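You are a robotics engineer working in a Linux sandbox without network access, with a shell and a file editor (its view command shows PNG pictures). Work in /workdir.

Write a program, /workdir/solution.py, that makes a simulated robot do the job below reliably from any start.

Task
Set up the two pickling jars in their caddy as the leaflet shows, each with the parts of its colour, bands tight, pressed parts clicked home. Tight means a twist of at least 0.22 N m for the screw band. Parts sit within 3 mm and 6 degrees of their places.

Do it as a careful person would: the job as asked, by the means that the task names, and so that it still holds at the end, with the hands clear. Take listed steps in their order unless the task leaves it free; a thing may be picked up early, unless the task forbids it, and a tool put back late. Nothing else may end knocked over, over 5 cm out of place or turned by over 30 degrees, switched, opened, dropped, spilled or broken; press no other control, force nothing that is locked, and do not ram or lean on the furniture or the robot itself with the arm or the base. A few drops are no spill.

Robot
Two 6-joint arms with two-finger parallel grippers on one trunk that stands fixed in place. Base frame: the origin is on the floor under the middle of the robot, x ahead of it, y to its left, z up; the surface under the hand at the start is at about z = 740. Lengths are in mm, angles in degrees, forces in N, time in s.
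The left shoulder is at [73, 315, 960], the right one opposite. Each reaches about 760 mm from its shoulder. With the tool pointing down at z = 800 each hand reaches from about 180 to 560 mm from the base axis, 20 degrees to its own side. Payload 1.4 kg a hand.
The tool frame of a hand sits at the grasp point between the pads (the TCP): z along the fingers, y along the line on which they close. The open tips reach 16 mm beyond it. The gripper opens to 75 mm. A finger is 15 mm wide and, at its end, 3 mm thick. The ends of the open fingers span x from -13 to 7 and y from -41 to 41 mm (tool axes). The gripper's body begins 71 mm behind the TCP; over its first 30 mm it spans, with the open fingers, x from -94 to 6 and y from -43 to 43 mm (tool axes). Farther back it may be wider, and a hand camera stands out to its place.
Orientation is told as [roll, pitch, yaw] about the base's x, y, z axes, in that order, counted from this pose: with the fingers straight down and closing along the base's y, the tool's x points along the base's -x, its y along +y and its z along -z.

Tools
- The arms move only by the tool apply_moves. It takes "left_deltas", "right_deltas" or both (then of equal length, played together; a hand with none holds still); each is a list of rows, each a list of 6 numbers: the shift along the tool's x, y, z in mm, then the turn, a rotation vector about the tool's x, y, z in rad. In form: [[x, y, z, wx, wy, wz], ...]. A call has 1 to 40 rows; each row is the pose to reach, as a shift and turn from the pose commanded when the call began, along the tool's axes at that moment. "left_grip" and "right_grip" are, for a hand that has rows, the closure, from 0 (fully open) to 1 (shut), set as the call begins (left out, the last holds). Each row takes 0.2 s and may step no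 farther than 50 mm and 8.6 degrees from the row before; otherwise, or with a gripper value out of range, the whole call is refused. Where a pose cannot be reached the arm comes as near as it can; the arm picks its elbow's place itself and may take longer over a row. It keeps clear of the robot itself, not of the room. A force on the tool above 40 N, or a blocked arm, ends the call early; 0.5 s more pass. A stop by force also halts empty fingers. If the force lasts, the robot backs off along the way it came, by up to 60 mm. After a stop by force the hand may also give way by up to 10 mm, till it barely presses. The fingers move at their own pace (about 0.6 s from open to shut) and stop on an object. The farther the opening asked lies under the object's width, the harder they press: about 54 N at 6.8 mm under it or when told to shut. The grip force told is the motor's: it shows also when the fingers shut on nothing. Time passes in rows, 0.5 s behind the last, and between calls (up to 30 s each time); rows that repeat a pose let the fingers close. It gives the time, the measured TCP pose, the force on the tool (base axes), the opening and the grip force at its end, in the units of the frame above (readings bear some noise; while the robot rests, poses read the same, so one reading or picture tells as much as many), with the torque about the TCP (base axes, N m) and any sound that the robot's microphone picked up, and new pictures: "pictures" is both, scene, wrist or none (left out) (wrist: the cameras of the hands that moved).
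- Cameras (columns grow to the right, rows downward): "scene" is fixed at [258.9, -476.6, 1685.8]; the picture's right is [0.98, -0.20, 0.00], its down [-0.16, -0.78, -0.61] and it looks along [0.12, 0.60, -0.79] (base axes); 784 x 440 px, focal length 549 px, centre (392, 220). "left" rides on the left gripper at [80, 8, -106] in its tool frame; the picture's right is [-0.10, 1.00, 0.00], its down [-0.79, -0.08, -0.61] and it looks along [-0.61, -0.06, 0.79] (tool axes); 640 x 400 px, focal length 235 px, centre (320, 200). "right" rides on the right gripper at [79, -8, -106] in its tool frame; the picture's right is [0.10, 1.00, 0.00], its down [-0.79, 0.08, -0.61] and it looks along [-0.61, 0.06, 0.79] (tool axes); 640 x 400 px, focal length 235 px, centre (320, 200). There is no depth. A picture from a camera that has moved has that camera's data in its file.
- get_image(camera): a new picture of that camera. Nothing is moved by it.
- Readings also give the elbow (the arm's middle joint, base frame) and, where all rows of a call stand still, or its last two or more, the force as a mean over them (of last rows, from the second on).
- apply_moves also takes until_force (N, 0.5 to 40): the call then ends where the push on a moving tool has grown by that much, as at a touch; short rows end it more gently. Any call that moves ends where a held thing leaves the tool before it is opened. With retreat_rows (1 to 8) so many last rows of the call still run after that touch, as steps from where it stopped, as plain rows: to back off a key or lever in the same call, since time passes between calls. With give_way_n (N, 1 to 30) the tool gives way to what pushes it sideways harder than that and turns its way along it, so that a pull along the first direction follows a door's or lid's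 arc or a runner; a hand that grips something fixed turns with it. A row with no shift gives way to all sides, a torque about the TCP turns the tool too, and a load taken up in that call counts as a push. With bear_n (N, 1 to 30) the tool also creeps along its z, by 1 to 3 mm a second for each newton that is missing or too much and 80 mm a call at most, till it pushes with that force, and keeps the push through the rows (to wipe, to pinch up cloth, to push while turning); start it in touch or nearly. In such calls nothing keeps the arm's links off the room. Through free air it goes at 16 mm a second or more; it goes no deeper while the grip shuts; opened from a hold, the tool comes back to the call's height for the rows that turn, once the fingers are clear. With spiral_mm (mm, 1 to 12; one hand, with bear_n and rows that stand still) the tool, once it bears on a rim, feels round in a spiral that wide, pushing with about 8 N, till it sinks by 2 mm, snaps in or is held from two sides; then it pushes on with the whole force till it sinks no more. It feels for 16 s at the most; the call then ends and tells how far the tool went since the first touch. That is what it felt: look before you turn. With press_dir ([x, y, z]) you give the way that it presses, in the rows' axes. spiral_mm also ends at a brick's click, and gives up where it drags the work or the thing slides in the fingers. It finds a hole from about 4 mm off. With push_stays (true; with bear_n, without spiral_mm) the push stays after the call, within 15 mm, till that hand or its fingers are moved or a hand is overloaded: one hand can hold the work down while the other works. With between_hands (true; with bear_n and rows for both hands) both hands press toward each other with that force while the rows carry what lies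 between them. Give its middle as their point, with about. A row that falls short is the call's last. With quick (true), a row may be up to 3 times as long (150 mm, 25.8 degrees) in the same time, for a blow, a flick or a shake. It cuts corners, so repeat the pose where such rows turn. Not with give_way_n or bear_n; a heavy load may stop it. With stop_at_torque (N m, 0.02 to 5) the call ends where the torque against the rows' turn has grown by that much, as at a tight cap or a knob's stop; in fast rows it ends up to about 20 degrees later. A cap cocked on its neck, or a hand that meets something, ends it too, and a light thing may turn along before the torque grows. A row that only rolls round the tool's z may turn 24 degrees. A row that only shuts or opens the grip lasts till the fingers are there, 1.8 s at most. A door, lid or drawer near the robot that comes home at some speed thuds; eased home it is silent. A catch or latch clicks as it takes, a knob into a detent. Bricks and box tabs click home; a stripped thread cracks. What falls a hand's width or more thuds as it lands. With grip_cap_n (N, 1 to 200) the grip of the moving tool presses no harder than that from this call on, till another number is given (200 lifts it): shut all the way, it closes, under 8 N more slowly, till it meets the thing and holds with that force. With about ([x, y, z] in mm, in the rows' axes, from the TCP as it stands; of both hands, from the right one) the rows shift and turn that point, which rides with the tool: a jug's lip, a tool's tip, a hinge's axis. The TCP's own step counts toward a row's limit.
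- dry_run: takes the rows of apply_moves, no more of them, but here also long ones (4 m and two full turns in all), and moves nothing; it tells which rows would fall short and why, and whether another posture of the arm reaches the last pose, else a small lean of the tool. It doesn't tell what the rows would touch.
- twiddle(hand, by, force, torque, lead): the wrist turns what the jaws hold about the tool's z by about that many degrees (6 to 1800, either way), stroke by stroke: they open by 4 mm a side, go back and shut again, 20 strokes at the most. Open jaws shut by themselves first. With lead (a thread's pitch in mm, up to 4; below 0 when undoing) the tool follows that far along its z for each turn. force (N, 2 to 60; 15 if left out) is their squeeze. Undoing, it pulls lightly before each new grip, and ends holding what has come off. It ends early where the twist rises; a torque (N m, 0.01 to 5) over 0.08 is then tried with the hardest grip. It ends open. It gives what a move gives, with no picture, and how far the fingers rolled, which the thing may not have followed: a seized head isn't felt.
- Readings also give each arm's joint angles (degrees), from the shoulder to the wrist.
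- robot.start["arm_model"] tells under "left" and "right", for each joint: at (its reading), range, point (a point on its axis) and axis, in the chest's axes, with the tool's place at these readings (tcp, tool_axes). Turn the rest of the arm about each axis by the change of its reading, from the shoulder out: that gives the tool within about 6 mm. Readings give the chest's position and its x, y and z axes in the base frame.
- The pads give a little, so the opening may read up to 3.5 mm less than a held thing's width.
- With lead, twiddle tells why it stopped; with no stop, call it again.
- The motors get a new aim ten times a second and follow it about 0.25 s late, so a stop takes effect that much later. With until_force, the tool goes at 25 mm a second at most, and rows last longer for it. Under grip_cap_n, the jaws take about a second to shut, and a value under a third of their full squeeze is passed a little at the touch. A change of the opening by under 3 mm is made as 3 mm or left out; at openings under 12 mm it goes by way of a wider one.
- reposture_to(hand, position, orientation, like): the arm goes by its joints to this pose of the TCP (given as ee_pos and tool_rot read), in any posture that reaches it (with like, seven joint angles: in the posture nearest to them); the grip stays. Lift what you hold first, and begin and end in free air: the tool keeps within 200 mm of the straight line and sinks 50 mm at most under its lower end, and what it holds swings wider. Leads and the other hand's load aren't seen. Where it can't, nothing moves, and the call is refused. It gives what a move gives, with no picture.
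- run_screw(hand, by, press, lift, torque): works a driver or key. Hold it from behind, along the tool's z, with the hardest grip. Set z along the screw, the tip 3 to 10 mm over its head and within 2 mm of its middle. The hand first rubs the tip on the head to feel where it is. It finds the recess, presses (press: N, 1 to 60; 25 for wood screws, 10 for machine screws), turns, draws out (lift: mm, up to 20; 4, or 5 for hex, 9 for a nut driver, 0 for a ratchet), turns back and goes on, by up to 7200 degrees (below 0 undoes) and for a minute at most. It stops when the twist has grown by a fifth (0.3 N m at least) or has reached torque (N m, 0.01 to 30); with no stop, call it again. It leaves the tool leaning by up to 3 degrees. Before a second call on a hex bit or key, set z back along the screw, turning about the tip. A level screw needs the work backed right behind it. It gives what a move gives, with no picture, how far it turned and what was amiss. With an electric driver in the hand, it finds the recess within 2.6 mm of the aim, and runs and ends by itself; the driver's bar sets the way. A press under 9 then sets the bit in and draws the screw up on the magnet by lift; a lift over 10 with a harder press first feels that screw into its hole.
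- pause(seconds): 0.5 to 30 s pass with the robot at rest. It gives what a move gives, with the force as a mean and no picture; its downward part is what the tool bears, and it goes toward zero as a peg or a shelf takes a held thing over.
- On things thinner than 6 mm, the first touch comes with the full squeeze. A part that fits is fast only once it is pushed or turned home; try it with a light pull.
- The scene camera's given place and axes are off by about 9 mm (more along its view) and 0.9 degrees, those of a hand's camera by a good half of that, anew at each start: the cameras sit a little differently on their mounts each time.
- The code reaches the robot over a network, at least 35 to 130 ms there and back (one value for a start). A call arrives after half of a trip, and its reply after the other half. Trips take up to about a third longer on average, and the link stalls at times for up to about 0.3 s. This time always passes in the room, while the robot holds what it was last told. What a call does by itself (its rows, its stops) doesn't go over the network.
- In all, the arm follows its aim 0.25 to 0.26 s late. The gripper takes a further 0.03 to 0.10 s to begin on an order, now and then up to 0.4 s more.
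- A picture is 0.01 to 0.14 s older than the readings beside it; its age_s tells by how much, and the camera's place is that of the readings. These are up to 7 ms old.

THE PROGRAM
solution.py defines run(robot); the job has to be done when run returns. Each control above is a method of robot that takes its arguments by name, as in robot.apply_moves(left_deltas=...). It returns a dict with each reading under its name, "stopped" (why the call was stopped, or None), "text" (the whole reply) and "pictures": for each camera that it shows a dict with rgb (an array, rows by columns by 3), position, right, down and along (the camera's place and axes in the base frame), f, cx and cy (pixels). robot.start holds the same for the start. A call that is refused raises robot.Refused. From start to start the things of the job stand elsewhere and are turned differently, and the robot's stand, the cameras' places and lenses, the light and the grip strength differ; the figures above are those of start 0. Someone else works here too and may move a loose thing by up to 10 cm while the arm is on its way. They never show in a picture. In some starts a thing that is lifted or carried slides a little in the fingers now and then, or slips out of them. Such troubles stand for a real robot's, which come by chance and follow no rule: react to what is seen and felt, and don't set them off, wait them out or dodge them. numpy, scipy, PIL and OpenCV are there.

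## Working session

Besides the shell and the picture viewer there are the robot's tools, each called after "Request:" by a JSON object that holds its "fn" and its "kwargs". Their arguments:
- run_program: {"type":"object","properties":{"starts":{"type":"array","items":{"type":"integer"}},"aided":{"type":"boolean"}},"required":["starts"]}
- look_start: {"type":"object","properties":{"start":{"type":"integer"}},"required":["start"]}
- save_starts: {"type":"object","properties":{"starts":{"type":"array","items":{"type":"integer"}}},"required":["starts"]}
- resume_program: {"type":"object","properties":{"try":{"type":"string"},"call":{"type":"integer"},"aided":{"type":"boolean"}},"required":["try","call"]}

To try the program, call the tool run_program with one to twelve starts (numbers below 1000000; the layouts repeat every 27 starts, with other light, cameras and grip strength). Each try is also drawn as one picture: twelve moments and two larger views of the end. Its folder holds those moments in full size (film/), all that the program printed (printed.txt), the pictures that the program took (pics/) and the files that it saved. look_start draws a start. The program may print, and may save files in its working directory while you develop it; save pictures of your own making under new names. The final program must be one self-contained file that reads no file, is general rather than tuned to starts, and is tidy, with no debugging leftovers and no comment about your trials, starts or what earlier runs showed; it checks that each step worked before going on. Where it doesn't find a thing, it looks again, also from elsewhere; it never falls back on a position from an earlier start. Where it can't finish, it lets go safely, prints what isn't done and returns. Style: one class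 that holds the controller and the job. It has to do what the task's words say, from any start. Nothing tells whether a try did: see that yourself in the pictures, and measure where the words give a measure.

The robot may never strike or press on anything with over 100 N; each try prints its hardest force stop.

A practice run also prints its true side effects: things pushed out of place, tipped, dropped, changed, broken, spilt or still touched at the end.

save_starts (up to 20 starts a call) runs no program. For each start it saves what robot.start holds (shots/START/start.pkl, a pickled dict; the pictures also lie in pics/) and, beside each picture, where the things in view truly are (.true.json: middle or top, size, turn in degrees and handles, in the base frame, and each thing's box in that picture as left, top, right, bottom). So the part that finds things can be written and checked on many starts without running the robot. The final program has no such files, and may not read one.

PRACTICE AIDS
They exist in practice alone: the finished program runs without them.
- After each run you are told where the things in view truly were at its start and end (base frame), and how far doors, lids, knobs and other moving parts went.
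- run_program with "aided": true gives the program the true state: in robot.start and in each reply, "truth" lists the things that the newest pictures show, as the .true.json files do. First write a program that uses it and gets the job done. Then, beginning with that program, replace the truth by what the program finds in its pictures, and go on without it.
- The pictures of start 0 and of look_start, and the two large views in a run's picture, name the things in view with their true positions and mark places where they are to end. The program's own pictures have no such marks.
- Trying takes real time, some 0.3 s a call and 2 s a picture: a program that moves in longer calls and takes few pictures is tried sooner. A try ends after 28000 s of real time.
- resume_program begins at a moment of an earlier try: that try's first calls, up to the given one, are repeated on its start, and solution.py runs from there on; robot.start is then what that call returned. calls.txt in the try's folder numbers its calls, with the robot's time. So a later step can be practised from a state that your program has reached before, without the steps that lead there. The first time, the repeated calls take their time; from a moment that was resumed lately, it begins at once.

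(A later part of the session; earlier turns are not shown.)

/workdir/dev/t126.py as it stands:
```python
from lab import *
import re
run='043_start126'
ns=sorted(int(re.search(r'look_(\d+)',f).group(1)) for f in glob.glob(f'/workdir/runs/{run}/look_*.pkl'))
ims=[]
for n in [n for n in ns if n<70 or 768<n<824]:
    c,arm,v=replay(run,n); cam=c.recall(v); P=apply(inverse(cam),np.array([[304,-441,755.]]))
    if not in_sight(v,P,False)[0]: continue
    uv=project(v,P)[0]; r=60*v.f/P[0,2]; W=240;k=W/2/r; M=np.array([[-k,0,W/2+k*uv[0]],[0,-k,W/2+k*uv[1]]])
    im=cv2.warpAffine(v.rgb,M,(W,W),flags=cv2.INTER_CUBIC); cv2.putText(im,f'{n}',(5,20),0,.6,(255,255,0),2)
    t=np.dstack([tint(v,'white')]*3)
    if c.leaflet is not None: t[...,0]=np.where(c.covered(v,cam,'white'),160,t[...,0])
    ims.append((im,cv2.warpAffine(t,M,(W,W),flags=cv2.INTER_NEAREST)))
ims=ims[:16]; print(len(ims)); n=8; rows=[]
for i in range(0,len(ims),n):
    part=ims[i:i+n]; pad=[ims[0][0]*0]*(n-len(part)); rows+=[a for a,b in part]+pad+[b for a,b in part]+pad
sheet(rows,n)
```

```bash
cd /workdir; cat src/d_hand.py; sed -n 1,330p src/e_model.py
```

```text
# ---------------------------------------------------------------- the hand

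PAD = np.array([-1.0, 0.0, 9.0])
TIP = np.array([-1.0, 0.0, 16.0])
HOOK = np.array([-5.0, 0.0, 13.0])
OPEN = 75.0
# Balls that fill the hand, as x, y, z and radius; a finger's y is counted from the face of its pad.
FINGER_BALLS = np.array([
    [4, 1.5, 14, 2], [3, 2.5, 7, 3], [2, 3.5, -2, 4], [1, 4.5, -12, 5], [-2, 8, -27, 8], [-6, 11, -44, 12],
    [-7, 13, -62, 14], [-6, 1.5, 13, 2], [-10, 2, 6, 2.5], [-17, 2.5, -2, 3], [-25, 3, -11, 3.5], [-33, 4, -20, 4],
    [-44, 5, -32, 5], [-58, 5, -45, 6], [-75, 5, -55, 7], [-88, 4, -62, 6], [-25, 8, -40, 9], [-35, 10, -60, 12],
    [-58, 8, -62, 9]])
BODY_BALLS = np.array([[x, y, -86, 18] for x in (-10, -44, -78) for y in (-29, 0, 29)] + [
    [-44, 0, -122, 38], [-44, 0, -166, 42], [87, 0, -115, 25], [55, 0, -135, 18], [20, 0, -140, 18]])
ARM_RADII = np.array([45, 40, 40])


def hand_balls(opening):
    finger = FINGER_BALLS + [0, opening / 2, 0, 0]
    return np.vstack([finger, finger * [1, -1, 1, 1], BODY_BALLS])


def arm_balls(poses):
    """Centres of balls round the wrist and the forearm."""
    elbow, wrist = poses[..., 2, :3, 3], poses[..., 3, :3, 3]
    return np.stack([wrist, 0.7 * wrist + 0.3 * elbow, 0.4 * wrist + 0.6 * elbow], axis=-2)


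def hand_pose(point, yaw, pitch):
    """The tool's pose with the pads at a point; below zero, pitch swings the fingers ahead."""
    return frame(point, spin(2, yaw) @ spin(1, pitch) @ DOWN) @ frame(-PAD)


def lean(tool):
    """A tool's pitch in degrees."""
    return np.degrees(np.arctan2(tool[..., 2, 0], -tool[..., 2, 2]))


def rolled(tools, angles):
    """Tools turned about their pads so that one finger sinks and the other rises."""
    pads = apply(tools, PAD[None])[..., 0, :]
    turns = np.cross(tools[..., :3, 1], UP) * angles[..., None]
    return frame(pads, Rotation.from_rotvec(turns.reshape(-1, 3)).as_matrix().reshape(turns.shape + (3,))) @ frame(-pads) @ tools


def raised(T, height):
    return frame(np.multiply.outer(height, UP)) @ T


def joint_margin(geometry, q):
    return np.minimum(q - geometry.limits[:, 0], geometry.limits[:, 1] - q).min(-1)


def trunk_gap(geometry, q, balls):
    """How far the hand stays from the zone that the robot keeps clear round its trunk."""
    P = apply(tool_at(geometry, q), balls[:, :3])
    return (np.minimum(*(length(P - np.clip(P, *box)) for box in TRUNK)) - balls[:, 3]).min(-1) - 28


def paced(geometry, postures, speed):
    """Rows of postures along a path, with a soft start and end, at a speed in mm a row."""
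    postures = np.array(postures)
    turns = np.degrees(abs(np.diff(postures, axis=0)))
    shifts = length(np.diff(tool_at(geometry, postures)[:, :3, 3], axis=0))
    way = np.r_[0, np.cumsum(np.max([turns.max(1) / 3, turns.sum(1) / 7, shifts / speed], axis=0) + 1e-6)]
    count = int(way[-1] + min(way[-1], 2) + 1)
    steps = np.minimum(np.minimum(np.arange(1, count + 1), np.arange(count, 0, -1)), 3)
    return np.column_stack([np.interp(np.cumsum(steps) * way[-1] / steps.sum(), way, q) for q in postures.T])


def subdivided(geometry, start, commands):
    """The commands within the joints' limits, with rows put in where a step would be too long."""
    commands = np.clip(np.vstack([start, commands]), *geometry.limits.T)
    tools = tool_at(geometry, commands)
    steps = pose_to_step(inverse(tools[:-1]) @ tools[1:])
    counts = 1 + np.maximum(length(steps[:, :3]) / 47, length(steps[:, 3:]) / 0.14).astype(int)
    return np.vstack([np.linspace(a, b, count + 1)[1:] for a, b, count in zip(commands, commands[1:], counts)])

# ---------------------------------------------------------------- the job

SIDES = ("left", "right")
COLOURS = ("purple", "orange")
STACK = ("jar", "weight", "lid", "band", "grommet", "airlock", "bell", "cap")
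PICKLES = {"purple": "cabbage", "orange": "carrot"}
PLAIN = {"caddy": "brown", "weight": "white", "bell": "white", "band": "metal",
         "tamper": "wood", "holder": "wood", "block": "wood"}
MAP = np.stack(np.meshgrid(np.arange(100, 1200, 10.0), np.arange(-1000, 1000, 10.0), TABLE, indexing="ij"), -1)[:, :, 0]


# How a part is held: its width, the lowest height of the fingertips, the squeeze, its weight, the best lean of the
# fingers with its leeway, and the most roll, in degrees. Where it goes: on what and how high; how far above that place it
# meets the mouth, below which height it stays in when let go, and at which it is let go or rests under the given push.
# How it lies: the height of its widest section, and the tilts at which it can rest, the usual one first.
COLUMNS = "width floor squeeze weight lean leeway roll on height depth stays rest push waist tilts".split()
PARTS = {kind: Record(**dict(zip(COLUMNS, row))) for kind, row in {
    "jar": (50, 91, 200, 3.8, -10, 25, 0, "caddy", 10, 24, 2.8, 0, 2, 50, (0,)),
    "weight": (13.6, 15, 30, 0.4, -20, 10, 10, "jar", 73.3, 29, 4.3, 1.5, 0, 5, (0, 90, 128)),
    "lid": (23.8, 9, 40, 0, -10, 25, 0, "jar", 97, 5, 2.8, 0, 6, 6, (0, 141, 180)),
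    "band": (58, 2.5, 40, 0, -5, 20, 0, "jar", 92.3, 12, 9.2, 6.2, 4, 7, (0, 90, 180)),
    "grommet": (22, 9.5, 6, 0, -10, 20, 20, "lid", 10.5, 7.5, 3, 2, 6, 12.5, (0, 56, 90, 180)),
    "airlock": (33, 30, 30, 0, -10, 20, 0, "grommet", 2.5, 14.5, 11.5, 5, 0, 38, (90, 180)),
    "bell": (22, 24, 15, 0, -10, 25, 30, "airlock", 26, 34, 22, 11.5, 0, 17, (0, 90, 180)),
    "cap": (39, 2.5, 30, 0, -10, 20, 0, "airlock", 49, 11, 8, 1, 4, 6, (0, 90, 180)),
    "tamper": (22, 83, 30, 0.2, -20, 25, 0, "caddy", 10, 24, 2.8, 0, 2, 89, (0, 90))}.items()}
CLICKING = ("grommet", "airlock", "cap")
FASTENED = CLICKING + ("band",)
LOOSE = ("weight", "bell")
TIGHT = 0.37
MOST_LEAD = np.radians(10)
RELAY, HOPELESS = 5, 60
INNER_VIEWS = [(280, 300, 950, -25, 3), (300, 110, 950, -5, 0), (450, 120, 980, -35, -20), (440, 310, 980, -5, -15)]
OUTER_VIEWS = [(470, 500, 980, 10, -18), (300, 500, 950, 35, 0)]


def ancestors(thing):
    return [thing] + ancestors(thing.parent) if hasattr(thing, "kind") else []


def title(thing):
    return f"{thing.jar} {thing.kind}" if thing.jar else thing.kind


def tilt(pose):
    return np.degrees(np.arccos(np.clip(pose[2, 2], -1, 1)))


def pad_height(thing, pitch):
    """How high above a part's foot the pads take it: to fit it, or to set it upright."""
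    part, tips = PARTS[thing.kind], 7 * (abs(np.cos(pitch)) + abs(np.sin(pitch)))
    if not thing.righting:
        return part.floor + tips
    return np.where(np.cos(pitch) > 0, np.maximum(part.waist, 2.5 + tips), np.minimum(part.waist, thing.form.height - 2.5 - tips))


def standing(yaw=0.0):
    return frame(R=spin(2, yaw))


def resting(kind, tilt, yaws):
    """Poses of a thing on the plane z = 0, its middle above the origin and its top tipped toward each yaw."""
    form, angle = SHAPES[kind], np.radians(tilt)
    height = max((s.r * np.sin(angle) + (form.height / 2 - s.z) * np.cos(angle)).max() for s in form.hull)
    return list(frame(height * UP, spin(2, np.asarray(yaws)) @ spin(1, angle)) @ frame(-form.middle))


def stances(kind, upset=False):
    """The poses in which a thing may lie on the table: as it is laid out or, after a fall, all."""
    turns, tilts = SHAPES[kind].turns, PARTS[kind].tilts[:None if upset else 1] if kind in PARTS else (0,)
    return [pose for tilt in tilts for pose in resting(kind, tilt, np.radians(
        np.arange(0, 360 / turns, 7.5) if turns else np.arange(0, 360, 15 if tilt % 180 else 360)))]


class Mishap(Exception):
    """A move did not go as planned."""


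class DeadEnd(Mishap):
    """Trying the same again would not help."""


class Pickler:
    """The controller and the job."""

    def __init__(self, robot):
        self.robot = robot
        self.covariance = np.zeros((0, 0))
        self.nodes, self.chance = [], np.random.default_rng(0)
        self.arms = [self.new_arm(side, robot.start) for side in SIDES]
        self.things = [self.new_thing(kind, colour) for kind in STACK for colour in COLOURS]
        self.caddy, self.tamper, self.holder = (self.new_thing(kind) for kind in ("caddy", "tamper", "holder"))
        self.things += [self.caddy, self.tamper, self.holder, self.new_thing("block"), self.new_thing("block")]
        self.stand_tamper()
        self.leaflet, self.active, self.order = None, self.arms[0], []
        self.table = np.zeros(MAP.shape[:2], bool)
        self.table_edges = np.zeros((0, 3))

    # ------------------------------------------------------------ the model and its filter

    def new_slot(self, covariance):
        size = len(self.covariance)
        self.covariance = np.pad(self.covariance, (0, len(covariance)))
        self.covariance[size:, size:] = covariance
        return slice(size, size + len(covariance))

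    def new_node(self, parent, local, covariance, **rest):
        slot = self.new_slot(covariance)
        self.nodes.append(Record(parent=parent, local=local, slot=slot, loose=np.zeros((6, 6)), **rest))
        return self.nodes[-1]

    def new_thing(self, kind, colour=None):
        shade = PICKLES[colour] if kind == "jar" else PLAIN.get(kind, colour)
        return self.new_node(None, frame(), np.zeros((6, 6)), kind=kind, jar=colour, shade=shade, form=SHAPES[kind],
                             known=False, sought=False, upset=False, seen=None, misses=0, snags=0, fast=False, done=False,
                             righting=False, threaded=False, width=0, clearest=0, faces=np.zeros(4))

    def new_arm(self, side, start):
        geometry = arm_geometry(start["arm_model"][side], np.round(start["chest position"]))
        foot = geometry.points[0]
        base = self.new_node(None, frame(foot), doubt((15, 6, 6), (0.4, 0.8, 0.01)))
        arm = Record(side=side, geometry=geometry, base=base, errors=np.zeros(JOINT_DOUBT.shape), held=None,
                     slot=self.new_slot(np.diag(JOINT_DOUBT.ravel() ** 2)), slack=np.zeros(6), load=np.zeros(3),
                     outward=np.sign(foot[1]), opening=start[side + "_gripper_width"], astray=True, out=False,
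                     green=np.array([0.0, -0.18, 4.7]), shut=False, goal=np.zeros(6), shunned=[], taken_at=None)
        arm.q = arm.command = self.joints_read(arm, start)
        arm.present = arm.q, arm.slack
        picture = start["pictures"][side]
        axes = Rotation.from_matrix(np.c_[picture["right"], picture["down"], picture["along"]]).as_matrix()
        mount = inverse(tool_at(geometry, arm.q)) @ frame(picture["position"], axes)
        arm.camera = self.new_node(arm, mount, doubt(5, 0.5))
        arm.fingers = self.new_node(arm, frame(), np.zeros((6, 6)), kind="fingers", form=SHAPES["fingers"], shade="dark")
        return arm

    @staticmethod
    def joints_read(arm, reply):
        """The joint readings, sharpened by the finer reading of the tool's position."""
        q = arm.geometry.sign * (np.radians(reply[arm.side + "_joint angles"])[JOINTS] - REST)
        poses = links(arm.geometry, q)
        rates = np.cross(joint_axes(poses), poses[6, :3, 3] - poses[:6, :3, 3])
        return q + rates @ np.linalg.solve(rates.T @ rates + 2e4 * np.eye(3), reply[arm.side + "_ee_pos"] - poses[6, :3, 3])

    def locate(self, node):
        """A node's pose in the base frame, and how the filter's state moves it. An arm stands for its tool."""
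        if node is None:
            return np.eye(4), np.zeros((6, len(self.covariance)))
        if hasattr(node, "geometry"):
            T, rates = self.locate(node.base)
            terms = error_terms(node.geometry, node.q, node.load, node.slack)
            poses = T @ frame(-node.geometry.points[0]) @ links(node.geometry, node.q + (terms * node.errors).sum(0))
            axes = joint_axes(poses)
            screws = np.c_[np.cross(poses[:6, :3, 3], axes), axes].T
            rates[:, node.slot] = (screws[:, None] * terms).reshape(6, -1)
            return poses[6], rates
        T, rates = self.locate(node.parent)
        T = T @ node.local
        rates[:, node.slot] = adjoint(T)
        return T, rates

    def pose(self, node):
        if node is None or hasattr(node, "geometry"):
            return self.locate(node)[0]
        return self.pose(node.parent) @ node.local

    def middle(self, thing):
        return apply(self.pose(thing), thing.form.middle[None])[0]

    def relative(self, origin, node):
        (A, origin_rates), (B, rates) = self.locate(origin), self.locate(node)
        return inverse(A) @ B, adjoint(inverse(B)) @ (rates - origin_rates)

    def attach(self, thing, parent, local, covariance, loose=np.zeros((6, 6))):
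        """Starts a thing's estimate anew, at a pose in its parent's frame; loose is how it may shift unnoticed."""
        thing.parent, thing.local, thing.loose, thing.known, thing.misses = parent, local, loose, True, 0
        self.covariance[thing.slot], self.covariance[:, thing.slot] = 0, 0
        self.covariance[thing.slot, thing.slot] = covariance

    def stand_tamper(self):
        self.attach(self.tamper, self.holder, frame(HOLDER_FLOOR * UP), doubt((0.7, 0.7, 0.3), (1.5, 1.5, 0)))
        self.tamper.known, self.tamper.upset = self.holder.known, False

    def put_on_table(self, thing, pose, shift, turn):
        axes = np.kron(np.eye(2), pose[:3, :3])
        turns = bool(thing.form.turns or abs(pose[2, 2]) < 0.95)
        self.attach(thing, None, pose, axes.T @ doubt((shift, shift, 0.1), (0.1, 0.1, turn * turns)) @ axes,
                    axes.T @ doubt((3, 3, 0), (0, 0, turns * min(200 / thing.form.radius, 8))) @ axes)

    def assume(self, arm, q, slack):
        """Takes a new posture; the drift of the joints fades with the way gone."""
        keep = np.exp(-abs(q - arm.q).sum() / np.radians(25) - 0.03)
        drift = np.arange(6, 12) + arm.slot.start
        arm.q, arm.slack = q, slack
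        arm.errors[1] *= keep
        self.covariance[drift] *= keep
        self.covariance[:, drift] *= keep
        self.covariance[drift, drift] += (1 - keep ** 2) * JOINT_DOUBT[1] ** 2

    def correct(self, origin, node, fitted):
        """The iterated update of the filter by a pose that was fitted to a picture."""
        H, b, total = fitted.H, fitted.b, np.zeros(len(self.covariance))
        for _ in range(3):
            A, rates = self.relative(origin, node)
            gain = self.covariance @ rates.T @ np.linalg.inv(np.eye(6) + H @ rates @ self.covariance @ rates.T)
            change = gain @ (b - H @ (pose_to_step(inverse(fitted.A) @ A) - rates @ total)) - total
            total += change
            steps = step_to_pose(np.array([change[other.slot] for other in self.nodes]))
            for other, step in zip(self.nodes, steps):
                other.local = other.local @ step
            for arm in self.arms:
                arm.errors += change[arm.slot].reshape(JOINT_DOUBT.shape)
            if abs(change).max() < 0.5:
                break
        self.covariance -= gain @ H @ rates @ self.covariance
        self.covariance = (self.covariance + self.covariance.T) / 2

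    # ------------------------------------------------------------ seeing

    def new_view(self, arm, picture):
        view = Record(arm=arm, q=arm.q, slack=arm.slack, opening=arm.opening, rgb=picture["rgb"], f=picture["f"],
                      centre=np.array([picture["cx"], picture["cy"]]) - 0.5, mask=np.zeros(picture["rgb"].shape[:2], bool))
        view.mask = gripper_mask(view, inverse(arm.camera.local), view.opening)
        arm.green = develop(view, arm.green)
        return view

    def recall(self, view):
        """Puts the arm of the model where it stood for a picture, and gives the camera's pose."""
        if view.arm.q is not view.q:
            self.assume(view.arm, view.q, view.slack)
        return self.pose(view.arm.camera)

    def visible(self, view, thing, points, A, absent=None):
        """Which points of a thing neither the gripper nor any known thing hides, but for the absent one."""
        P = apply(A, points)
        if thing.kind == "fingers":
            return in_sight(view, P, False) & (points[:, 2] > -45)
        at_tool = apply(view.arm.camera.local, P)
        between = (abs(at_tool[:, 1]) < view.opening / 2 + 1) & (length(at_tool) < 60)
        seen = in_sight(view, P, ~between)
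        camera = self.pose(view.arm.camera)
        for other in self.things:
            if other.known and other is not absent and seen.any():
                B = inverse(A) if other is thing else inverse(self.pose(other)) @ camera
                seen[seen] = ~hidden(other.form, apply(B, P[seen]), B[:3, 3])
        return seen

    def shown_edges(self, view, things, absent=None):
        """Points and tangents, in the camera's frame, of those edges of things that are in sight."""
        found = []
        for thing in things:
            A = self.relative(view.arm.camera, thing)[0]
            points, tangents = edges(view, thing.form, A)
            found.append(np.c_[apply(A, points), tangents @ A[:3, :3].T][self.visible(view, thing, points, A, absent)])
        return np.hsplit(np.vstack(found), 2)

    def observe(self, view, thing, start=None, thorough=False, least=0.0):
        """Fits a thing to a picture and learns from it. True if it's there, False if not, None if out of sight."""
        expected, rates = self.relative(view.arm.camera, thing)
        spread, loose = rates @ self.covariance @ rates.T, thing.loose * (4 if thorough else 1)
        mistakable = thing.shade in COLOURS and thing.parent and not (thing.done or thing.fast)
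        if mistakable:
            backdrop, tangents = self.shown_edges(view, ancestors(self.seat_of(thing)[0])[:2], thing)
            marks = on_edges(view, backdrop, tangents)

        def trial(A, covariance, coarse):
            fitted = fit(view, thing.form, thing.shade, A, expected, covariance,
                         lambda points, A: self.visible(view, thing, points, A), coarse)
            if fitted and mistakable:
                behind = hidden(thing.form, apply(inverse(fitted.A), backdrop), inverse(fitted.A)[:3, 3])
                fitted.merit -= 2 * max(marks[behind].sum() / (behind.sum() + 6) - 0.3, 0)
            return fitted

        def scattered(A, covariance, count):
            return A @ step_to_pose(self.chance.multivariate_normal(np.zeros(6), covariance, count, check_valid="ignore"))

        best, start = None, expected if start is None else start
        trials = [(start, spread, False), (start, spread, True)] + [(start, spread + loose, True)] * bool(loose.any())
        for A, covariance, coarse in trials + [(A, spread + loose, True) for A in scattered(start, spread + loose, 16) if thorough]:
            fitted, margin = trial(A, covariance, coarse), 0.03 if covariance is spread or not thing.parent else 0.14
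            if fitted and (not best or fitted.merit > best.merit + margin and (fitted.count > 40 or covariance is spread)):
                best = fitted
            if best and best.merit > 0.45 + 0.1 * thorough:
                break
        slid = thorough and thing.parent in self.arms
        if best and best.support < 0.62 and (slid or thing.kind == "jar" and not thing.done and best.count > 150):
            rival, wide = best, 1.5 * loose if slid else doubt(4, (2.5, 2.5, 5))
            for share in (1, 0.25, 0.06):
                rivals = [trial(A, spread + wide, share == 1 and k % 2) for k, A in enumerate(scattered(rival.A, share * wide, 36))]
                rival = max(filter(None, [rival] + rivals), key=lambda fitted: fitted.merit)
            if rival.merit > best.merit + 0.1 and rival.support > 0.5:
                best, loose = rival, loose + wide
        thing.fitted = best
        if not best or best.merit < least - 0.08 * (thing.parent in self.arms):
            return False if best else None
        if misfit(best, expected, spread) > 25:
            self.covariance[thing.slot, thing.slot] += loose
        self.correct(view.arm.camera, thing, best)
        if thing.kind == "jar":
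            self.read_label(view, thing)
        return True

    def observe_all(self, view):
        """Fits the things that appear large enough, the largest first, and notes which were seen."""
        camera = self.recall(view)
        for thing in self.things:
            thing.seen, thing.size = None, thing.form.bound * view.f / length(self.pose(thing)[:3, 3] - camera[:3, 3])
        for thing in sorted(self.things, key=lambda thing: -thing.size):
            if thing.known and thing.size > 7 and not (thing.done and thing.kind in LOOSE):
                thing.seen = self.observe(view, thing)

    def distrust(self, arm, factor):
        """Takes into the filter that an arm's joints may have drifted more than usual."""
        drift = np.arange(6, 12) + arm.slot.start
        self.covariance[drift, drift] += (factor * JOINT_DOUBT[1]) ** 2

    def refit_stack(self, view, jar):
        """Searches for a jar and the parts on it as one body, if together they fit the picture badly."""
        parts = [thing for thing in self.things if jar in ancestors(thing) and (thing.done or thing.fast) and thing.kind not in LOOSE]
        P, tangents = self.shown_edges(view, parts)
        marks = on_edges(view, P, tangents)
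        if len(parts) < 2 or len(P) < 100 or marks.mean() > 0.6:
            return
        shifts = self.chance.normal(0, (2, 2, 1), (200, 3)) @ self.pose(view.arm.camera)[:3, :3]
        scores = [on_edges(view, P + shift, tangents).mean() for shift in shifts]
        if max(scores) > marks.mean() + 0.05:
            self.covariance[jar.slot, jar.slot] += doubt((1.5, 1.5, 0.5), (0, 0, 1))
            self.distrust(view.arm, 4)
            start = frame(shifts[np.argmax(scores)]) @ self.relative(view.arm.camera, parts[-1])[0]
            self.correct(view.arm.camera, parts[-1], Record(A=start, H=np.linalg.inv(doubt(0.7, 30)), b=np.zeros(6)))
            for thing in parts[::-1] * 2:
```

```bash
cd /workdir; sed -n 331,560p src/e_model.py; cat src/i_job.py
```

```text
                thing.seen = self.observe(view, thing)

    def read_label(self, view, jar):
        """Gathers for each face of a jar how surely it shows the label, a band lighter than the strips beside it."""
        A = self.relative(view.arm.camera, jar)[0]
        spots = LABEL + np.array([[[x, 0, z] for x in np.linspace(-16, 16, 13)] for z in range(-20, 21, 4)])
        for face in range(4):
            eye = inverse(A @ standing(face * np.pi / 2))[:3, 3] - LABEL
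            points = spots @ spin(2, face * np.pi / 2).T
            seen = self.visible(view, jar, points.reshape(-1, 3), A).reshape(11, -1)[1::2].all(0)
            if -eye[1] > 0.3 * length(eye) and seen.sum() > 3:
                light = np.log(sample(view.rgb, project(view, apply(A, points[:, seen])))[..., 1:] + 4).mean(-1)
                contrast = np.minimum(np.median(light[2:5] - light[:3], 1), np.median(light[6:9] - light[8:], 1)).max()
                weight = seen.mean() * ramp(jar.fitted.support, 0.35, 0.6)
                jar.faces[face] = np.clip(jar.faces[face] + weight * np.clip((contrast - 0.27) / 0.12, -1, 2), -4, 4)

    def face_label(self, jar):
        """Turns a jar's frame to its likeliest label, and tells whether that is sure."""
        best = jar.faces.argmax()
        turn = adjoint(standing(best * np.pi / 2))
        jar.local, jar.faces = jar.local @ standing(best * np.pi / 2), np.roll(jar.faces, -best)
        jar.loose = turn.T @ jar.loose @ turn
        self.covariance[jar.slot] = turn.T @ self.covariance[jar.slot]
        self.covariance[:, jar.slot] = self.covariance[:, jar.slot] @ turn
        return jar.faces[0] - jar.faces[1:].max() > 1.4

    def covered(self, view, camera, shade):
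        """The pixels taken by the gripper, by known things, and by surroundings that may look like this shade."""
        image = np.zeros(view.mask.shape, np.uint8)
        for thing in self.things:
            if thing.known:
                image |= silhouette(view, patches(thing.form.hull), inverse(camera) @ self.pose(thing))
        if shade in ("white", "metal", "wood"):
            image |= silhouette(view, [(np.vstack([LEAFLET, LEAFLET * [1, 1, 0]]), 1)], inverse(camera) @ self.leaflet)
        if shade in ("white", "metal"):
            image |= self.on_table(on_plane(view, camera, np.dstack(np.indices(image.shape)[::-1]), TABLE)) < 0
        return grown(image, 2) | view.mask

    def find_caddy(self, views):
        """Finds the caddy in pictures of cameras that may still be far off, and sets those right by it."""
        caddy, found = self.caddy, []
        for view in views:
            found += sightings(view, self.recall(view), caddy.form, caddy.shade, stances("caddy"), view.mask)
        found = sorted((s for s in found if s.overlap > 0.65), key=lambda s: -s.overlap * s.shown ** 2)
        for s in found:
            s.pose = inverse(s.camera) @ s.pose
        for s in found:
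            pose = self.recall(s.view) @ s.pose
            ways = [s.pose, s.pose @ standing(np.pi)]
            if not caddy.known:
                votes = [sum(sample(tint(s.view, colour), project(s.view, apply(A, np.array(list(product(
                    x + np.arange(-20, 21, 5), TAG_Y + np.arange(-20, 21, 4), [34])))))[None]).mean()
                    * (colour == "purple") for colour, x in POCKETS.items()) for A in ways]
                if max(votes) > 25:
                    start = ways[np.argmax(votes)]
                    pose = self.recall(s.view) @ start
                    self.put_on_table(caddy, frame([*pose[:2, 3], TABLE], spin(2, heading(pose[:3, 0]))), 40, 10)
                    caddy.known = bool(self.observe(s.view, caddy, start))
            elif length(pose[:2, 3] - caddy.local[:2, 3]) < 90:
                self.observe(s.view, caddy, ways[int(pose[:3, 0] @ caddy.local[:3, 0] < 0)])

    def map_table(self, views):
        """Marks where the table was seen, and takes the outline of that."""
        for view in views:
            P = apply(inverse(self.recall(view)), MAP)
            green = sample(tint(view, "table"), project(view, P)) > 200
            self.table |= green & in_sight(view, P) & (length(P) < 1000)
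        solid_part = cv2.morphologyEx(np.uint8(self.table), cv2.MORPH_OPEN, np.ones((5, 5), np.uint8), borderValue=0)
        _, labels, boxes, _ = cv2.connectedComponentsWithStats(np.uint8(grown(solid_part, 3)))
        if len(boxes) > 1:
            cells = np.float32(MAP[solid_part * labels == 1 + boxes[1:, 4].argmax()][:, :2])
            box = cv2.boxPoints(cv2.minAreaRect(cells)).astype(float)
            middles = (box + np.roll(box, 1, axis=0)) / 2
            normals = (middles - box.mean(0)) / length(middles - box.mean(0))[:, None]
            self.table_edges = np.c_[normals, (normals * middles).sum(1)]

    def on_table(self, points):
        """How far points lie inside the table's outline."""
        return (self.table_edges[:, 2] - points[..., :2] @ self.table_edges[:, :2].T).min(-1)

    def find_leaflet(self, views):
        """Searches the pose at which the leaflet's margin is white, with no white just beyond it."""
        across, up = LEAFLET[0] - LEAFLET[1], LEAFLET[2] - LEAFLET[1]

        def border(inset):
            u, v = np.array([(a, b) for a, b in product(np.linspace(0, 1, 9), np.linspace(0, 1, 5))
                             if a in (0, 1) or b == 0]).T[:, :, None]
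            return (LEAFLET[1] + u * across + v * up
                    + inset * ((1 - 2 * u) * across / length(across) + (1 - 2 * v) * up / length(up)))

        cameras = [inverse(self.recall(view)) for view in views]
        best, spans = np.array([750, self.pose(self.caddy)[1, 3], 0]), np.array([300, 360, 0.6])
        for count, gap in ((25, 30), (9, 14), (9, 8), (9, 5)):
            grid = best + spans * np.array(list(product(np.linspace(-1, 1, count), repeat=3)))
            poses = frame(np.c_[grid[:, :2], np.full(len(grid), TABLE)], spin(2, grid[:, 2]))
            score = np.zeros(len(grid))
            for sign in (1, -1):
                points = apply(poses, border(sign * gap)).astype(np.float32)
                for view, camera in zip(views, cameras):
                    P = apply(camera.astype(np.float32), points)
                    score += sign * (in_sight(view, P) * (sample(tint(view, "white"), project(view, P)) - 100)).sum(1)
            best, spans = grid[score.argmax()], spans * 3 / (count - 1)
        self.leaflet = poses[score.argmax()]

    def find(self, wanted, views, least=0.0):
        """Looks for things on the table; each goes to the spot at which most pictures show its shape."""
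        groups = {(thing.kind, thing.shade, thing.upset): [] for thing in wanted}
        for view in views:
            camera = self.recall(view)
            covers = {shade: self.covered(view, camera, shade) for shade in {thing.shade for thing in wanted}}
            for (kind, shade, upset), found in groups.items():
                form = SHAPES["stand" if kind == "holder" and self.tamper.parent is self.holder else kind]
                found += sightings(view, camera, form, shade, stances(kind, upset), covers[shade])
        choices = []
        for key, found in groups.items():
            for s in found:
                s.spot = apply(s.pose, SHAPES[key[0]].middle[None])[0]
                s.worth = (s.overlap - 0.3) ** 2 * s.shown * min(s.area / 200, 1)
            choices += [(s.overlap > 0.6, sum(t.worth for t in found if length(t.spot - s.spot) < 15) + s.worth, key, s)
                        for s in found if (s.overlap > 0.6 or key[0] in ("airlock", "band")) and self.on_table(s.spot) > 0]
        for *_, key, s in sorted(choices, key=lambda choice: choice[:2], reverse=True):
            thing = next((t for t in wanted if not t.known and (t.kind, t.shade, t.upset) == key), None)
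            room = self.room(np.vstack([s.spot, apply(s.pose, corners(SHAPES[key[0]]))]), [t for t in self.things if t.known])
            if (thing and room[0] > 6 and room.min() > -4
                    and self.covered(s.view, self.recall(s.view), None)[s.pixels].mean() < 0.4):
                before, thing.faces = thing.local if thing.local[2, 3] else s.pose, np.zeros(4)
                if thing is self.caddy and s.pose[:3, 0] @ before[:3, 0] < 0:
                    s.pose = s.pose @ standing(np.pi)
                self.put_on_table(thing, s.pose, 5, 8)
                faint = s.overlap < 0.6 and thing.kind == "band"
                if self.observe(s.view, thing, inverse(s.camera) @ s.pose, least=max(least, 0.2 * faint)):
                    self.mark(thing, True)
                else:
                    thing.known, thing.local = False, before

    def find_anew(self, view, thing):
        """Searches a picture afresh for a part that fits it badly; it keeps its pose unless another fits well."""
        faces, misses, thing.known = thing.faces, thing.misses, False
        self.find([thing], [view], max(thing.fitted.merit + 0.12, 0.18))
        if thing.known:
            thing.seen = True
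        else:
            thing.faces, thing.misses, thing.known = faces, misses, True

    def room(self, points, things, within=90.0):
        """The distance of points from the nearest of these things, up to a limit."""
        result = np.full(points.shape[:-1], within)
        for thing in things:
            T = self.pose(thing)
            near = length(points - apply(T, thing.form.middle[None])[0]) < thing.form.bound + within
            if near.any():
                result[near] = np.minimum(result[near], distance(thing.form, apply(inverse(T), points[near])))
        return result

    def missing(self):
        return [thing for thing in self.things if not thing.known and thing.parent is None]

    def mark(self, thing, known):
        """Notes a thing as found or as lost, with all that sits on it."""
        for other in self.things:
            if thing in ancestors(other):
                other.known, other.sought = known, False

    def lose(self, thing):
        """Notes that a part has fallen, somewhere below the place where it was."""
        self.put_on_table(thing, frame([*self.middle(thing)[:2], TABLE]), 5, 5)
        thing.known, thing.sought, thing.upset, thing.fast, thing.threaded = False, False, True, False, False

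    @staticmethod
    def suspect_fall(thing):
        """Allows from now on that a part on the table may lie otherwise than it was laid out."""
        thing.upset |= thing.parent is None and thing.kind not in ("jar", "caddy")

    def confirm(self, view, thing):
        """Searches a picture thoroughly for a thing that it didn't show at once; gives it up after repeated misses."""
        if thing.seen and thing.parent in self.arms:
            thing.clearest = max(thing.clearest, thing.fitted.merit)
            if thing.fitted.merit < thing.clearest - 0.25:
                self.observe(view, thing, thorough=True)
        if thing.known and thing.seen is False:
            thing.seen = self.observe(view, thing, thorough=True)
            thing.misses = 0 if thing.seen else thing.misses + 1
            if thing.misses > 2 and thing.parent is None:
                self.mark(thing, False)
            elif thing.misses > 2 and thing.parent not in self.arms and not (thing.fast or thing.done or thing.threaded):
                self.lose(thing)
        return thing.known and thing.seen is not False

    def follow_changes(self, view):
        """Gives up the places of things that a picture doesn't show there, and looks for all that is missing."""
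        camera = self.recall(view)
        for thing in self.things:
            if thing.seen:
                thing.misses = 0
            elif thing.seen is False and thing.parent is None and thing.fitted.count > 30:
                place = (silhouette(view, thing.form.tinted, inverse(camera) @ thing.local) > 0) & ~view.mask
                bare = place.sum() > 40 and tint(view, "table")[place].mean() > 150
                thing.misses += 3 if bare else thing.size > 25 and thing.fitted.coloured < 0.4
                self.mark(thing, thing.misses < 3)
            if (thing.known and thing.seen is not None and thing.parent is None and thing.kind in PARTS
                    and thing.fitted.count > 80 and thing.fitted.support < 0.5):
                self.find_anew(view, thing)
        if self.missing():
            self.find(self.missing(), [view])

    def make_sense(self, views):
        """Builds the model from the pictures of the survey."""
        for view in views:
            self.observe(view, view.arm.fingers, thorough=True, least=0.48)
        for view in views:
            view.mask = gripper_mask(view, inverse(view.arm.camera.local), view.opening)
        self.find_caddy(views)
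        if not self.caddy.known:
            return
        self.map_table(views)
        self.find_leaflet(views)
        for coloured in (False, False, True, True):
            wanted = [thing for thing in self.missing() if coloured or thing.shade not in COLOURS]
            if wanted:
                self.find(wanted, views)
                for view in views:
                    self.observe_all(view)
        self.table[:] = False
        self.map_table(views)
        self.find_leaflet(views)


    # ------------------------------------------------------------ the steps

    def peek(self, arm, x, y, z, yaw, pitch):
        """A picture from a pose that is given for the left arm and mirrored for the right one."""
        self.travel(arm, hand_pose((x, y * arm.outward, z), np.radians(yaw) * arm.outward, np.radians(pitch)))
        return self.snap(arm)

    def survey(self):
        """Looks over the table with both hands and builds the model."""
        views = []
        for arm in self.arms:
            self.park(arm)
            views.append(self.snap(arm))
        for shift in (0, 45):
            views += [self.peek(arm, x, y + shift, z + shift / 2, *rest) for arm in self.arms for x, y, z, *rest in INNER_VIEWS]
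            self.map_table(views)
            self.return_to_present()
            for arm in self.arms[::-1]:
                end = (arm.outward * MAP[self.on_table(MAP) > 0][:, 1]).max() if len(self.table_edges) else 0
                views += [self.peek(arm, x, np.clip(end - 130, 300, y) - shift, *rest) for x, y, *rest in OUTER_VIEWS]
            self.make_sense(views)
            self.return_to_present()
            if self.caddy.known:
                return self.seek(self.caddy)

    def search(self, thing, everywhere):
        """Looks for a missing thing where it was last, and then, if asked, all over the table."""
        cells = MAP[16:57:20, 10::22].reshape(-1, 3) + self.chance.uniform(-50, 50, 3) * [1, 1, 0]
        cells = sorted(cells[self.on_table(cells) > -40], key=lambda cell: -cell[1] * self.active.outward)
        last = [thing.local[:3, 3]] * 3 if thing.local[2, 3] else []
        eyes = []
        for point in last + cells * (everywhere or not last):
            if not thing.known:
                self.inspect(point, eyes, lambda eye: (eye[2] - TABLE) / 200)
        thing.sought = True

    def find_label(self, jar):
        """Looks at a jar's doubtful faces until it is clear which one bears the label."""
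        def appeal(eye):
            way = apply(inverse(self.pose(jar)), eye[None])[0] - LABEL[2] * UP
            facing = spin(2, np.arange(4) * np.pi / 2) @ [0, -1, 0] @ way / length(way)
            return 3 * (ramp(facing, 0.25, 0.55) * ramp(jar.faces, -1.5, 0)).sum()

        eyes = []
        for _ in range(6):
            if not self.face_label(jar) and jar.known:
                self.inspect(self.pose(jar)[:3, 3] + LABEL[2] * UP, eyes, appeal)
        self.face_label(jar)

    def find_mouth(self, bell):
        """Looks at the ends of a fallen bell, and turns it round in the model if the one dark within is its top."""
        def facing(eye):
            way = eye - self.middle(bell)
            return way @ self.pose(bell)[:3, 2] / length(way)

        eyes, mouth = [], np.zeros(3)
        for _ in range(4):
            if length(mouth) < 0.9 and bell.known:
                view = self.inspect(self.middle(bell), eyes, lambda eye: 4 * ramp(abs(facing(eye)), 0.3, 0.7))
                end = facing(self.pose(view.arm.camera)[:3, 3])
                rings = spin(2, np.arange(24) * np.pi / 12)[:, :, 0] * [[[10]], [[6.5]]] + (end > 0) * bell.form.height * UP
                P = apply(self.relative(view.arm.camera, bell)[0], rings)
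                rim, within = np.log(sample(view.rgb, project(view, P)).mean(-1) + 4).mean(1)
                weight = bool(bell.seen) * ramp(abs(end), 0.3, 0.5) * np.sign(end)
                mouth += weight * np.clip((rim - within - 0.2) / 0.15, -1, 1) * self.pose(bell)[:3, 2]
        if bell.known and mouth @ self.pose(bell)[:3, 2] > 0:
            self.put_on_table(bell, bell.local @ frame(bell.form.height * UP, spin(1, np.pi)), 2, 4)

    def identify(self, thing):
        """Finds out from two close pictures how a fallen part lies."""
        eyes = []
        views = [self.inspect(self.middle(thing), eyes) for _ in range(2)]
        poses = frame([*self.middle(thing)[:2], TABLE]) @ stances(thing.kind, True)
        scores = np.zeros(len(poses))
        for view in views:
            self.recall(view)
            for i, pose in enumerate(poses):
                self.put_on_table(thing, pose, 3, 8)
                A, rates = self.relative(view.arm.camera, thing)
                fitted = fit(view, thing.form, thing.shade, A, A, rates @ self.covariance @ rates.T,
                             lambda points, A: self.visible(view, thing, points, A))
                scores[i] += fitted.merit if fitted else 0
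        self.put_on_table(thing, poses[scores.argmax()], 3, 8)
        for view in views:
            self.recall(view)
            self.observe(view, thing)
        self.return_to_present()
        if thing.kind == "bell":
            self.find_mouth(thing)
        thing.upset = not thing.known or abs(tilt(thing.local) - PARTS[thing.kind].tilts[0]) > 3

    def seek(self, thing):
        """Makes sure of the places of the caddy and of a part, and looks briefly for whatever else is missing."""
        needed = [self.caddy] + ancestors(thing)
        for other in (self.caddy, thing):
            eyes = []
            for _ in range(3):
                if other.known and other.misses and other.parent not in self.arms:
                    self.confirm(self.inspect(self.middle(other), eyes), other)
        for lost in self.missing():
            if lost in needed or not lost.sought:
                self.search(lost, lost in needed)
        if thing.known and thing.upset and thing.parent is None:
            self.identify(thing)
        if thing.kind == "jar" and thing.parent not in self.arms:
            self.find_label(thing)
        if not thing.known or not self.caddy.known:
            self.suspect_fall(thing)
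            raise DeadEnd("it can't be found")

    def advance(self, thing, away=False):
        """Takes a part one leg further on its way, and fastens it once it is in its seat."""
        part = PARTS[thing.kind]
        if thing.fast:
            return self.leave(thing.parent) if thing.parent in self.arms else self.pin(thing)
        self.seek(thing)
        arm, seated = thing.parent, self.seated(thing)
        if arm not in self.arms:
            if seated and thing.kind not in FASTENED:
                return self.pin(thing)
            leg, rise = self.plan(thing, away), part.depth - part.rest + 15 if thing.parent else 35
            if not leg.reached and thing.parent is None:
                return self.drag(thing)
            if np.isinf(leg.cost):
                raise DeadEnd("there is no way to take it there")
            arm = leg.arm
            self.pick(arm, thing, leg.grasp)
            if not seated:
                self.lift(arm, rise)
        if not seated:
            if thing.kind == "jar":
                self.face_label(thing)
            leg = self.plan(thing, away or thing.snags > 1)
            if np.isinf(leg.cost):
                return self.put_back(arm)
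            if leg.spot is not None:
                return self.set_down(arm, leg.spot, leg.tool)
            self.insert(arm, leg.tool)
        if thing.kind in FASTENED and not thing.fast and abs(lean(self.pose(arm))) < 63:
            (self.tighten if thing.kind == "band" else self.press)(arm)
        if thing.kind in FASTENED and not self.seated(thing):
            raise Mishap("it doesn't go home")
        self.leave(arm)

    def recover(self):
        """After a mishap: finds out what the hand holds, leaves it if it stands firm, and takes the hand clear."""
        arm, thing = self.active, self.active.held
        arm.load = arm.load * bool(thing)
        self.relax(arm)
        if thing:
            thing.snags += 1
            self.grip(arm, 0, PARTS[thing.kind].squeeze)
            gone, T = arm.opening < thing.width - 9, self.offset(thing)
            if self.seated(thing) or gone and length(T[:2, 3]) < 15 and tilt(T) < 15:
                self.leave(arm)
            elif gone:
                self.lose(thing)
                self.let_go(arm, 10)
                if thing is self.tamper and length(thing.local[:2, 3] - self.holder.local[:2, 3]) < 20:
                    self.stand_tamper()
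                    thing.misses = 1
        elif arm.shut:
            self.grip(arm, min(arm.opening + 10, OPEN))
        self.withdraw(arm)

    def persist(self, label, action, finished, attempts):
        """Repeats an action until it is finished, and recovers from each mishap on the way."""
        for arm in self.arms:
            arm.shunned = []
        for _ in range(attempts):
            if finished():
                break
            try:
                action()
            except DeadEnd as mishap:
                print(f"{label}: {mishap}")
                break
            except (Mishap, self.robot.Refused) as mishap:
                print(f"{label}: {mishap}")
                self.active.shunned.append(self.active.goal)
                for _ in range(3):
                    with suppress(Mishap, self.robot.Refused):
                        self.recover()
                        break

    def put_away(self, thing):
        leg = self.plan(thing, away=True)
        if np.isinf(leg.cost) or thing.snags > 3:
            return self.put_back(thing.parent)
        self.set_down(thing.parent, leg.spot, leg.tool)

    def handle(self, thing, early=False):
        """Works on a part until it is home or, if early, until it lies within easy reach; ends with empty hands."""
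        def finished():
            return not (thing.parent in self.arms or thing.known and self.barred(thing)) if early else thing.done

        self.persist(title(thing), lambda: self.advance(thing, early), finished, 6 if early else 16)
        self.persist(title(thing), lambda: self.put_away(thing), lambda: thing.parent not in self.arms, 4)

    def steps(self):
        """The parts in the leaflet's order, step by step, those of the farther jar first."""
        pockets = {colour: apply(self.pose(self.caddy), np.array([[x, 0, 0]]))[0] for colour, x in POCKETS.items()}
        for kind in STACK:
            pair = [thing for thing in self.things if thing.kind == kind]
            if kind in PLAIN:
                pair.sort(key=lambda thing: thing.local[1, 3])
                for thing, colour in zip(pair, sorted(COLOURS, key=lambda colour: pockets[colour][1])):
                    thing.jar = colour
            yield sorted(pair, key=lambda thing: -pockets[thing.jar][0])
        yield [self.tamper]

    def work(self):
        self.persist("survey", self.survey, lambda: self.caddy.known, 3)
        steps = list(self.steps()) if self.caddy.known else []
        self.order = sum(steps, [])
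        for thing in self.order[:1:-1]:
            self.handle(thing, early=True)
        for due in accumulate(steps):
            for thing in due * 2:
                if not any(arm.held for arm in self.arms):
                    self.handle(thing)
            if not all(thing.done for thing in due):
                break
        for arm in self.arms:
            self.persist("withdrawing", lambda: self.park(arm), lambda: not arm.out, 4)
        left = [title(thing) for thing in self.things if thing.kind in PARTS and not thing.done]
        print("Not done: " + ", ".join(left) if left else "Both jars are set up.")


def run(robot):
    Pickler(robot).work()
```

```bash
cd /workdir/dev; cat lab.py; sed -e "s/043_start126/048_start145/; s/304,-441,755./191,309,754./; s/if n<70 or 768<n<824/if n<70 or n>ns[-1]-200/" t126.py > t145.py; python3 t145.py
```

```text
"""Development wrapper: logs, keeps pictures with overlays, pickles the state for resume_program."""
import os
os.environ['OMP_NUM_THREADS']=os.environ['OPENBLAS_NUM_THREADS']='1'
import sys, pickle, time, traceback, zlib
sys.path.insert(0,'/workdir/dev')
from show import *
class Counter:
    def __init__(s,robot,n=0): s.r=robot; s.n=n; s.start=robot.start; s.Refused=robot.Refused; s.last=None; s.t=0
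    def __getattr__(s,name):
        f=getattr(s.r,name)
        def g(**kw):
            s.n+=1; rep=f(**kw); s.last=rep; s.t=rep.get("t",s.t)
            extra=[l for l in rep['text'].split('\n') if not l.startswith(('t:','left_','right_','chest','left joints','right joints','stops so far'))]
            if extra and name!='get_image': log(f'   [{s.n}]',' | '.join(extra)[:300])
            return rep
        return g
def log(*a):
    with open('log.txt','a') as f: print(*a,file=f)
def name(t): return f"{(t.jar or '')[:1]}.{t.kind}"
def off(c,t):
    T=c.offset(t); return f"{T[:3,3].round(1)} tilt {np.degrees(np.arccos(min(T[2,2],1))):.1f}"
def traced(fn):
    def g(s,*a,**k):
        n=s.robot.n; r=getattr(Pickler,fn)(s,*a,**k); arm=s.active
        if fn!='settle' or s.verbose>1: log(f'  {fn} [{n}-{s.robot.n}]',*[x for x in a if isinstance(x,(int,float))],'off '+off(s,arm.held) if arm.held and length(s.offset(arm.held)[:3,3])<70 else '','F',arm.force.round(1),'Mz',arm.moment[2],'w',arm.opening,*([r] if isinstance(r,(bool,np.bool_)) else []))
        return r
    return g
class Lab(Pickler):
    verbose=1; only_early=False
    def state(s):
        r=s.robot; s.robot=None; s.calls=r.n; F=[t.form for t in s.things]
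        for t in s.things: t.form=None
        b=pickle.dumps(s); s.robot=r
        for t,f in zip(s.things,F): t.form=f
        return b
    def save(s,tag): open(f'state_{s.robot.n}.pkl','wb').write(s.state()); log(f'== {tag} at call {s.robot.n} t {s.robot.t} real {time.time()%1e5:.0f}')
    @staticmethod
    def thaw(b):
        s=pickle.loads(b)
        for t in s.things: t.form=SHAPES[t.kind]
        for a in s.arms: a.fingers.form=SHAPES['fingers']
        if not hasattr(s,"chance"): s.chance=np.random.default_rng(0)
        if not hasattr(s,"order"): s.order=[]
        for t in s.things:
            for k,v in dict(threaded=False,clearest=0,upset=False,snags=0,righting=False,width=PARTS[t.kind].width if t.kind in PARTS else 0).items(): t.__dict__.setdefault(k,v)
        for a in s.arms:
            a.geometry.limits[2,0]=np.radians(-71)
            for k,v in dict(taken_at=None,shut=False,goal=np.zeros(6),shunned=[],astray=False).items(): a.__dict__.setdefault(k,v)
        return s
    @staticmethod
    def load(run,n,robot):
        s=Lab.thaw(open(glob.glob(f'/workdir/runs/{run}/state_{n}.pkl')[0],'rb').read()); s.robot=Counter(robot,s.calls); return s
    def new_view(s,arm,picture):
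        if s.robot is not None and hasattr(s.robot,'n'):
            pic=dict(picture); pic['rgb']=cv2.imencode('.png',pic['rgb'])[1]
            pickle.dump((zlib.compress(s.state(),1),arm.side,pic),open(f'look_{s.robot.n}.pkl','wb'))
        return super().new_view(arm,picture)
    def look(s,arm):
        was=[t.known for t in s.things]; v=super().look(arm); n=s.robot.n
        tcp=s.pose(arm)[:3,3]; near=[t for t in s.things if t.seen is False or t.seen and length(apply(s.pose(t),t.form.middle[None])[0]-tcp)<90]
        log(f'   look {n}:',*[f"{name(t)}{'' if t.seen else '!'}({t.fitted.count},{t.fitted.coloured:.2f},{t.fitted.support:.2f})" for t in near if t.fitted], *(['off',off(s,arm.held)] if arm.held and length(s.offset(arm.held)[:3,3])<70 else []),
            *[f"{'FOUND' if t.known else 'LOST'} {name(t)} {s.pose(t)[:3,3].round()}" for t,w in zip(s.things,was) if t.known!=w])
        return v
    def glide(s,arm,goal,*a,**k):
        rep=super().glide(arm,goal,*a,**k); T=s.pose(arm)
        if s.verbose>1: log(f'    glide {s.robot.n} miss',T[:3,3]-goal[:3,3],np.degrees(length(pose_to_step(inverse(T)@goal)[3:])).round(1),'F',arm.force)
        return rep
    def plan(s,thing,away=False):
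        t=time.process_time(); leg=super().plan(thing,away); T=s.pose(thing)@leg.grasp
        f=lambda T:f"{T[:3,3].round()} yaw {np.degrees(heading(T[:3,1]))-90:.0f} lean {np.degrees(np.arctan2(T[2,0],-T[2,2])):.0f}"
        if not getattr(s,'quiet',0): log(f' plan {name(thing)} {leg.arm.side} cost {leg.cost:.1f} {f(T) if not leg.arm.held else "held"} -> {"RELAY" if leg.spot is not None else "seat"} {f(leg.tool)} ({time.process_time()-t:.1f}s)')
        return leg
    def plan_drag(s,thing):
        b=super().plan_drag(thing)
        if np.isfinite(b.cost): T=s.pose(thing)@b.touch; log(' drag',name(thing),s.middle(thing).round(),b.arm.side,b.cost.round(1),b.shift.round(),'z',T[:3,2],'x',T[:3,0])
        return b
    def survey(s):
        if s.caddy.known: return
        super().survey(); log('survey missing',[name(t) for t in s.missing()],'table',s.table_edges[:,2],*[f'{name(t)}{s.pose(t)[:2,3].round()}' for t in s.things],[t.faces.round(1) for t in s.things[:2]])
    def handle(s,thing,early=False):
        if not (early and any(t.done for t in s.things)) and (early or not s.only_early): super().handle(thing,early)
    def barred(s,thing):
        q=getattr(s,'quiet',0); s.quiet=True; r=super().barred(thing); s.quiet=q
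        if r: log('BARRED',name(thing))
        return r
    def identify(s,thing):
        super().identify(thing); log(f'IDENTIFIED [{s.robot.n}]',name(thing),s.middle(thing).round(),'tilt',tilt(thing.local).round(),'yaw',np.degrees(heading(thing.local[:3,2])).round())
    def steps(s):
        if s.order: return [s.order[i:i+2] for i in range(0,len(s.order),2)]
        return super().steps()
    def advance(s,thing,away=False):
        s.save(name(thing))
        try: return super().advance(thing,away)
        except Mishap as e: log(f'MISHAP [{s.robot.n}] {name(thing)}: {e}',[f.name for f in traceback.extract_tb(e.__traceback__)][2:]); raise
    def pin(s,thing): log(f' DONE {name(thing)} {off(s,thing)}',thing.faces.round(1) if thing.kind=='jar' else ''); super().pin(thing)
    def inspect(s,point,*a): log('  inspect',point.round()); return super().inspect(point,*a)
    def get(s,kind,jar=None): return next(t for t in s.things if t.kind==kind and t.jar==jar)
    def work(s):
        super().work(); s.save('end'); log('cpu',time.process_time())
    for fn in ('bear','press','tight','tighten','leave','close_on','insert','set_down','recover',"settle","drag","grip_anew","put_back"): locals()[fn]=traced(fn)
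def replay(run,n):
    b,side,pic=pickle.load(open(glob.glob(f'/workdir/runs/{run}/look_{n}.pkl')[0],'rb')); c=Lab.thaw(zlib.decompress(b)); pic['rgb']=cv2.imdecode(pic['rgb'],1)
    arm=c.arms[SIDES.index(side)]; v=c.new_view(arm,pic); return c,arm,v
16
```

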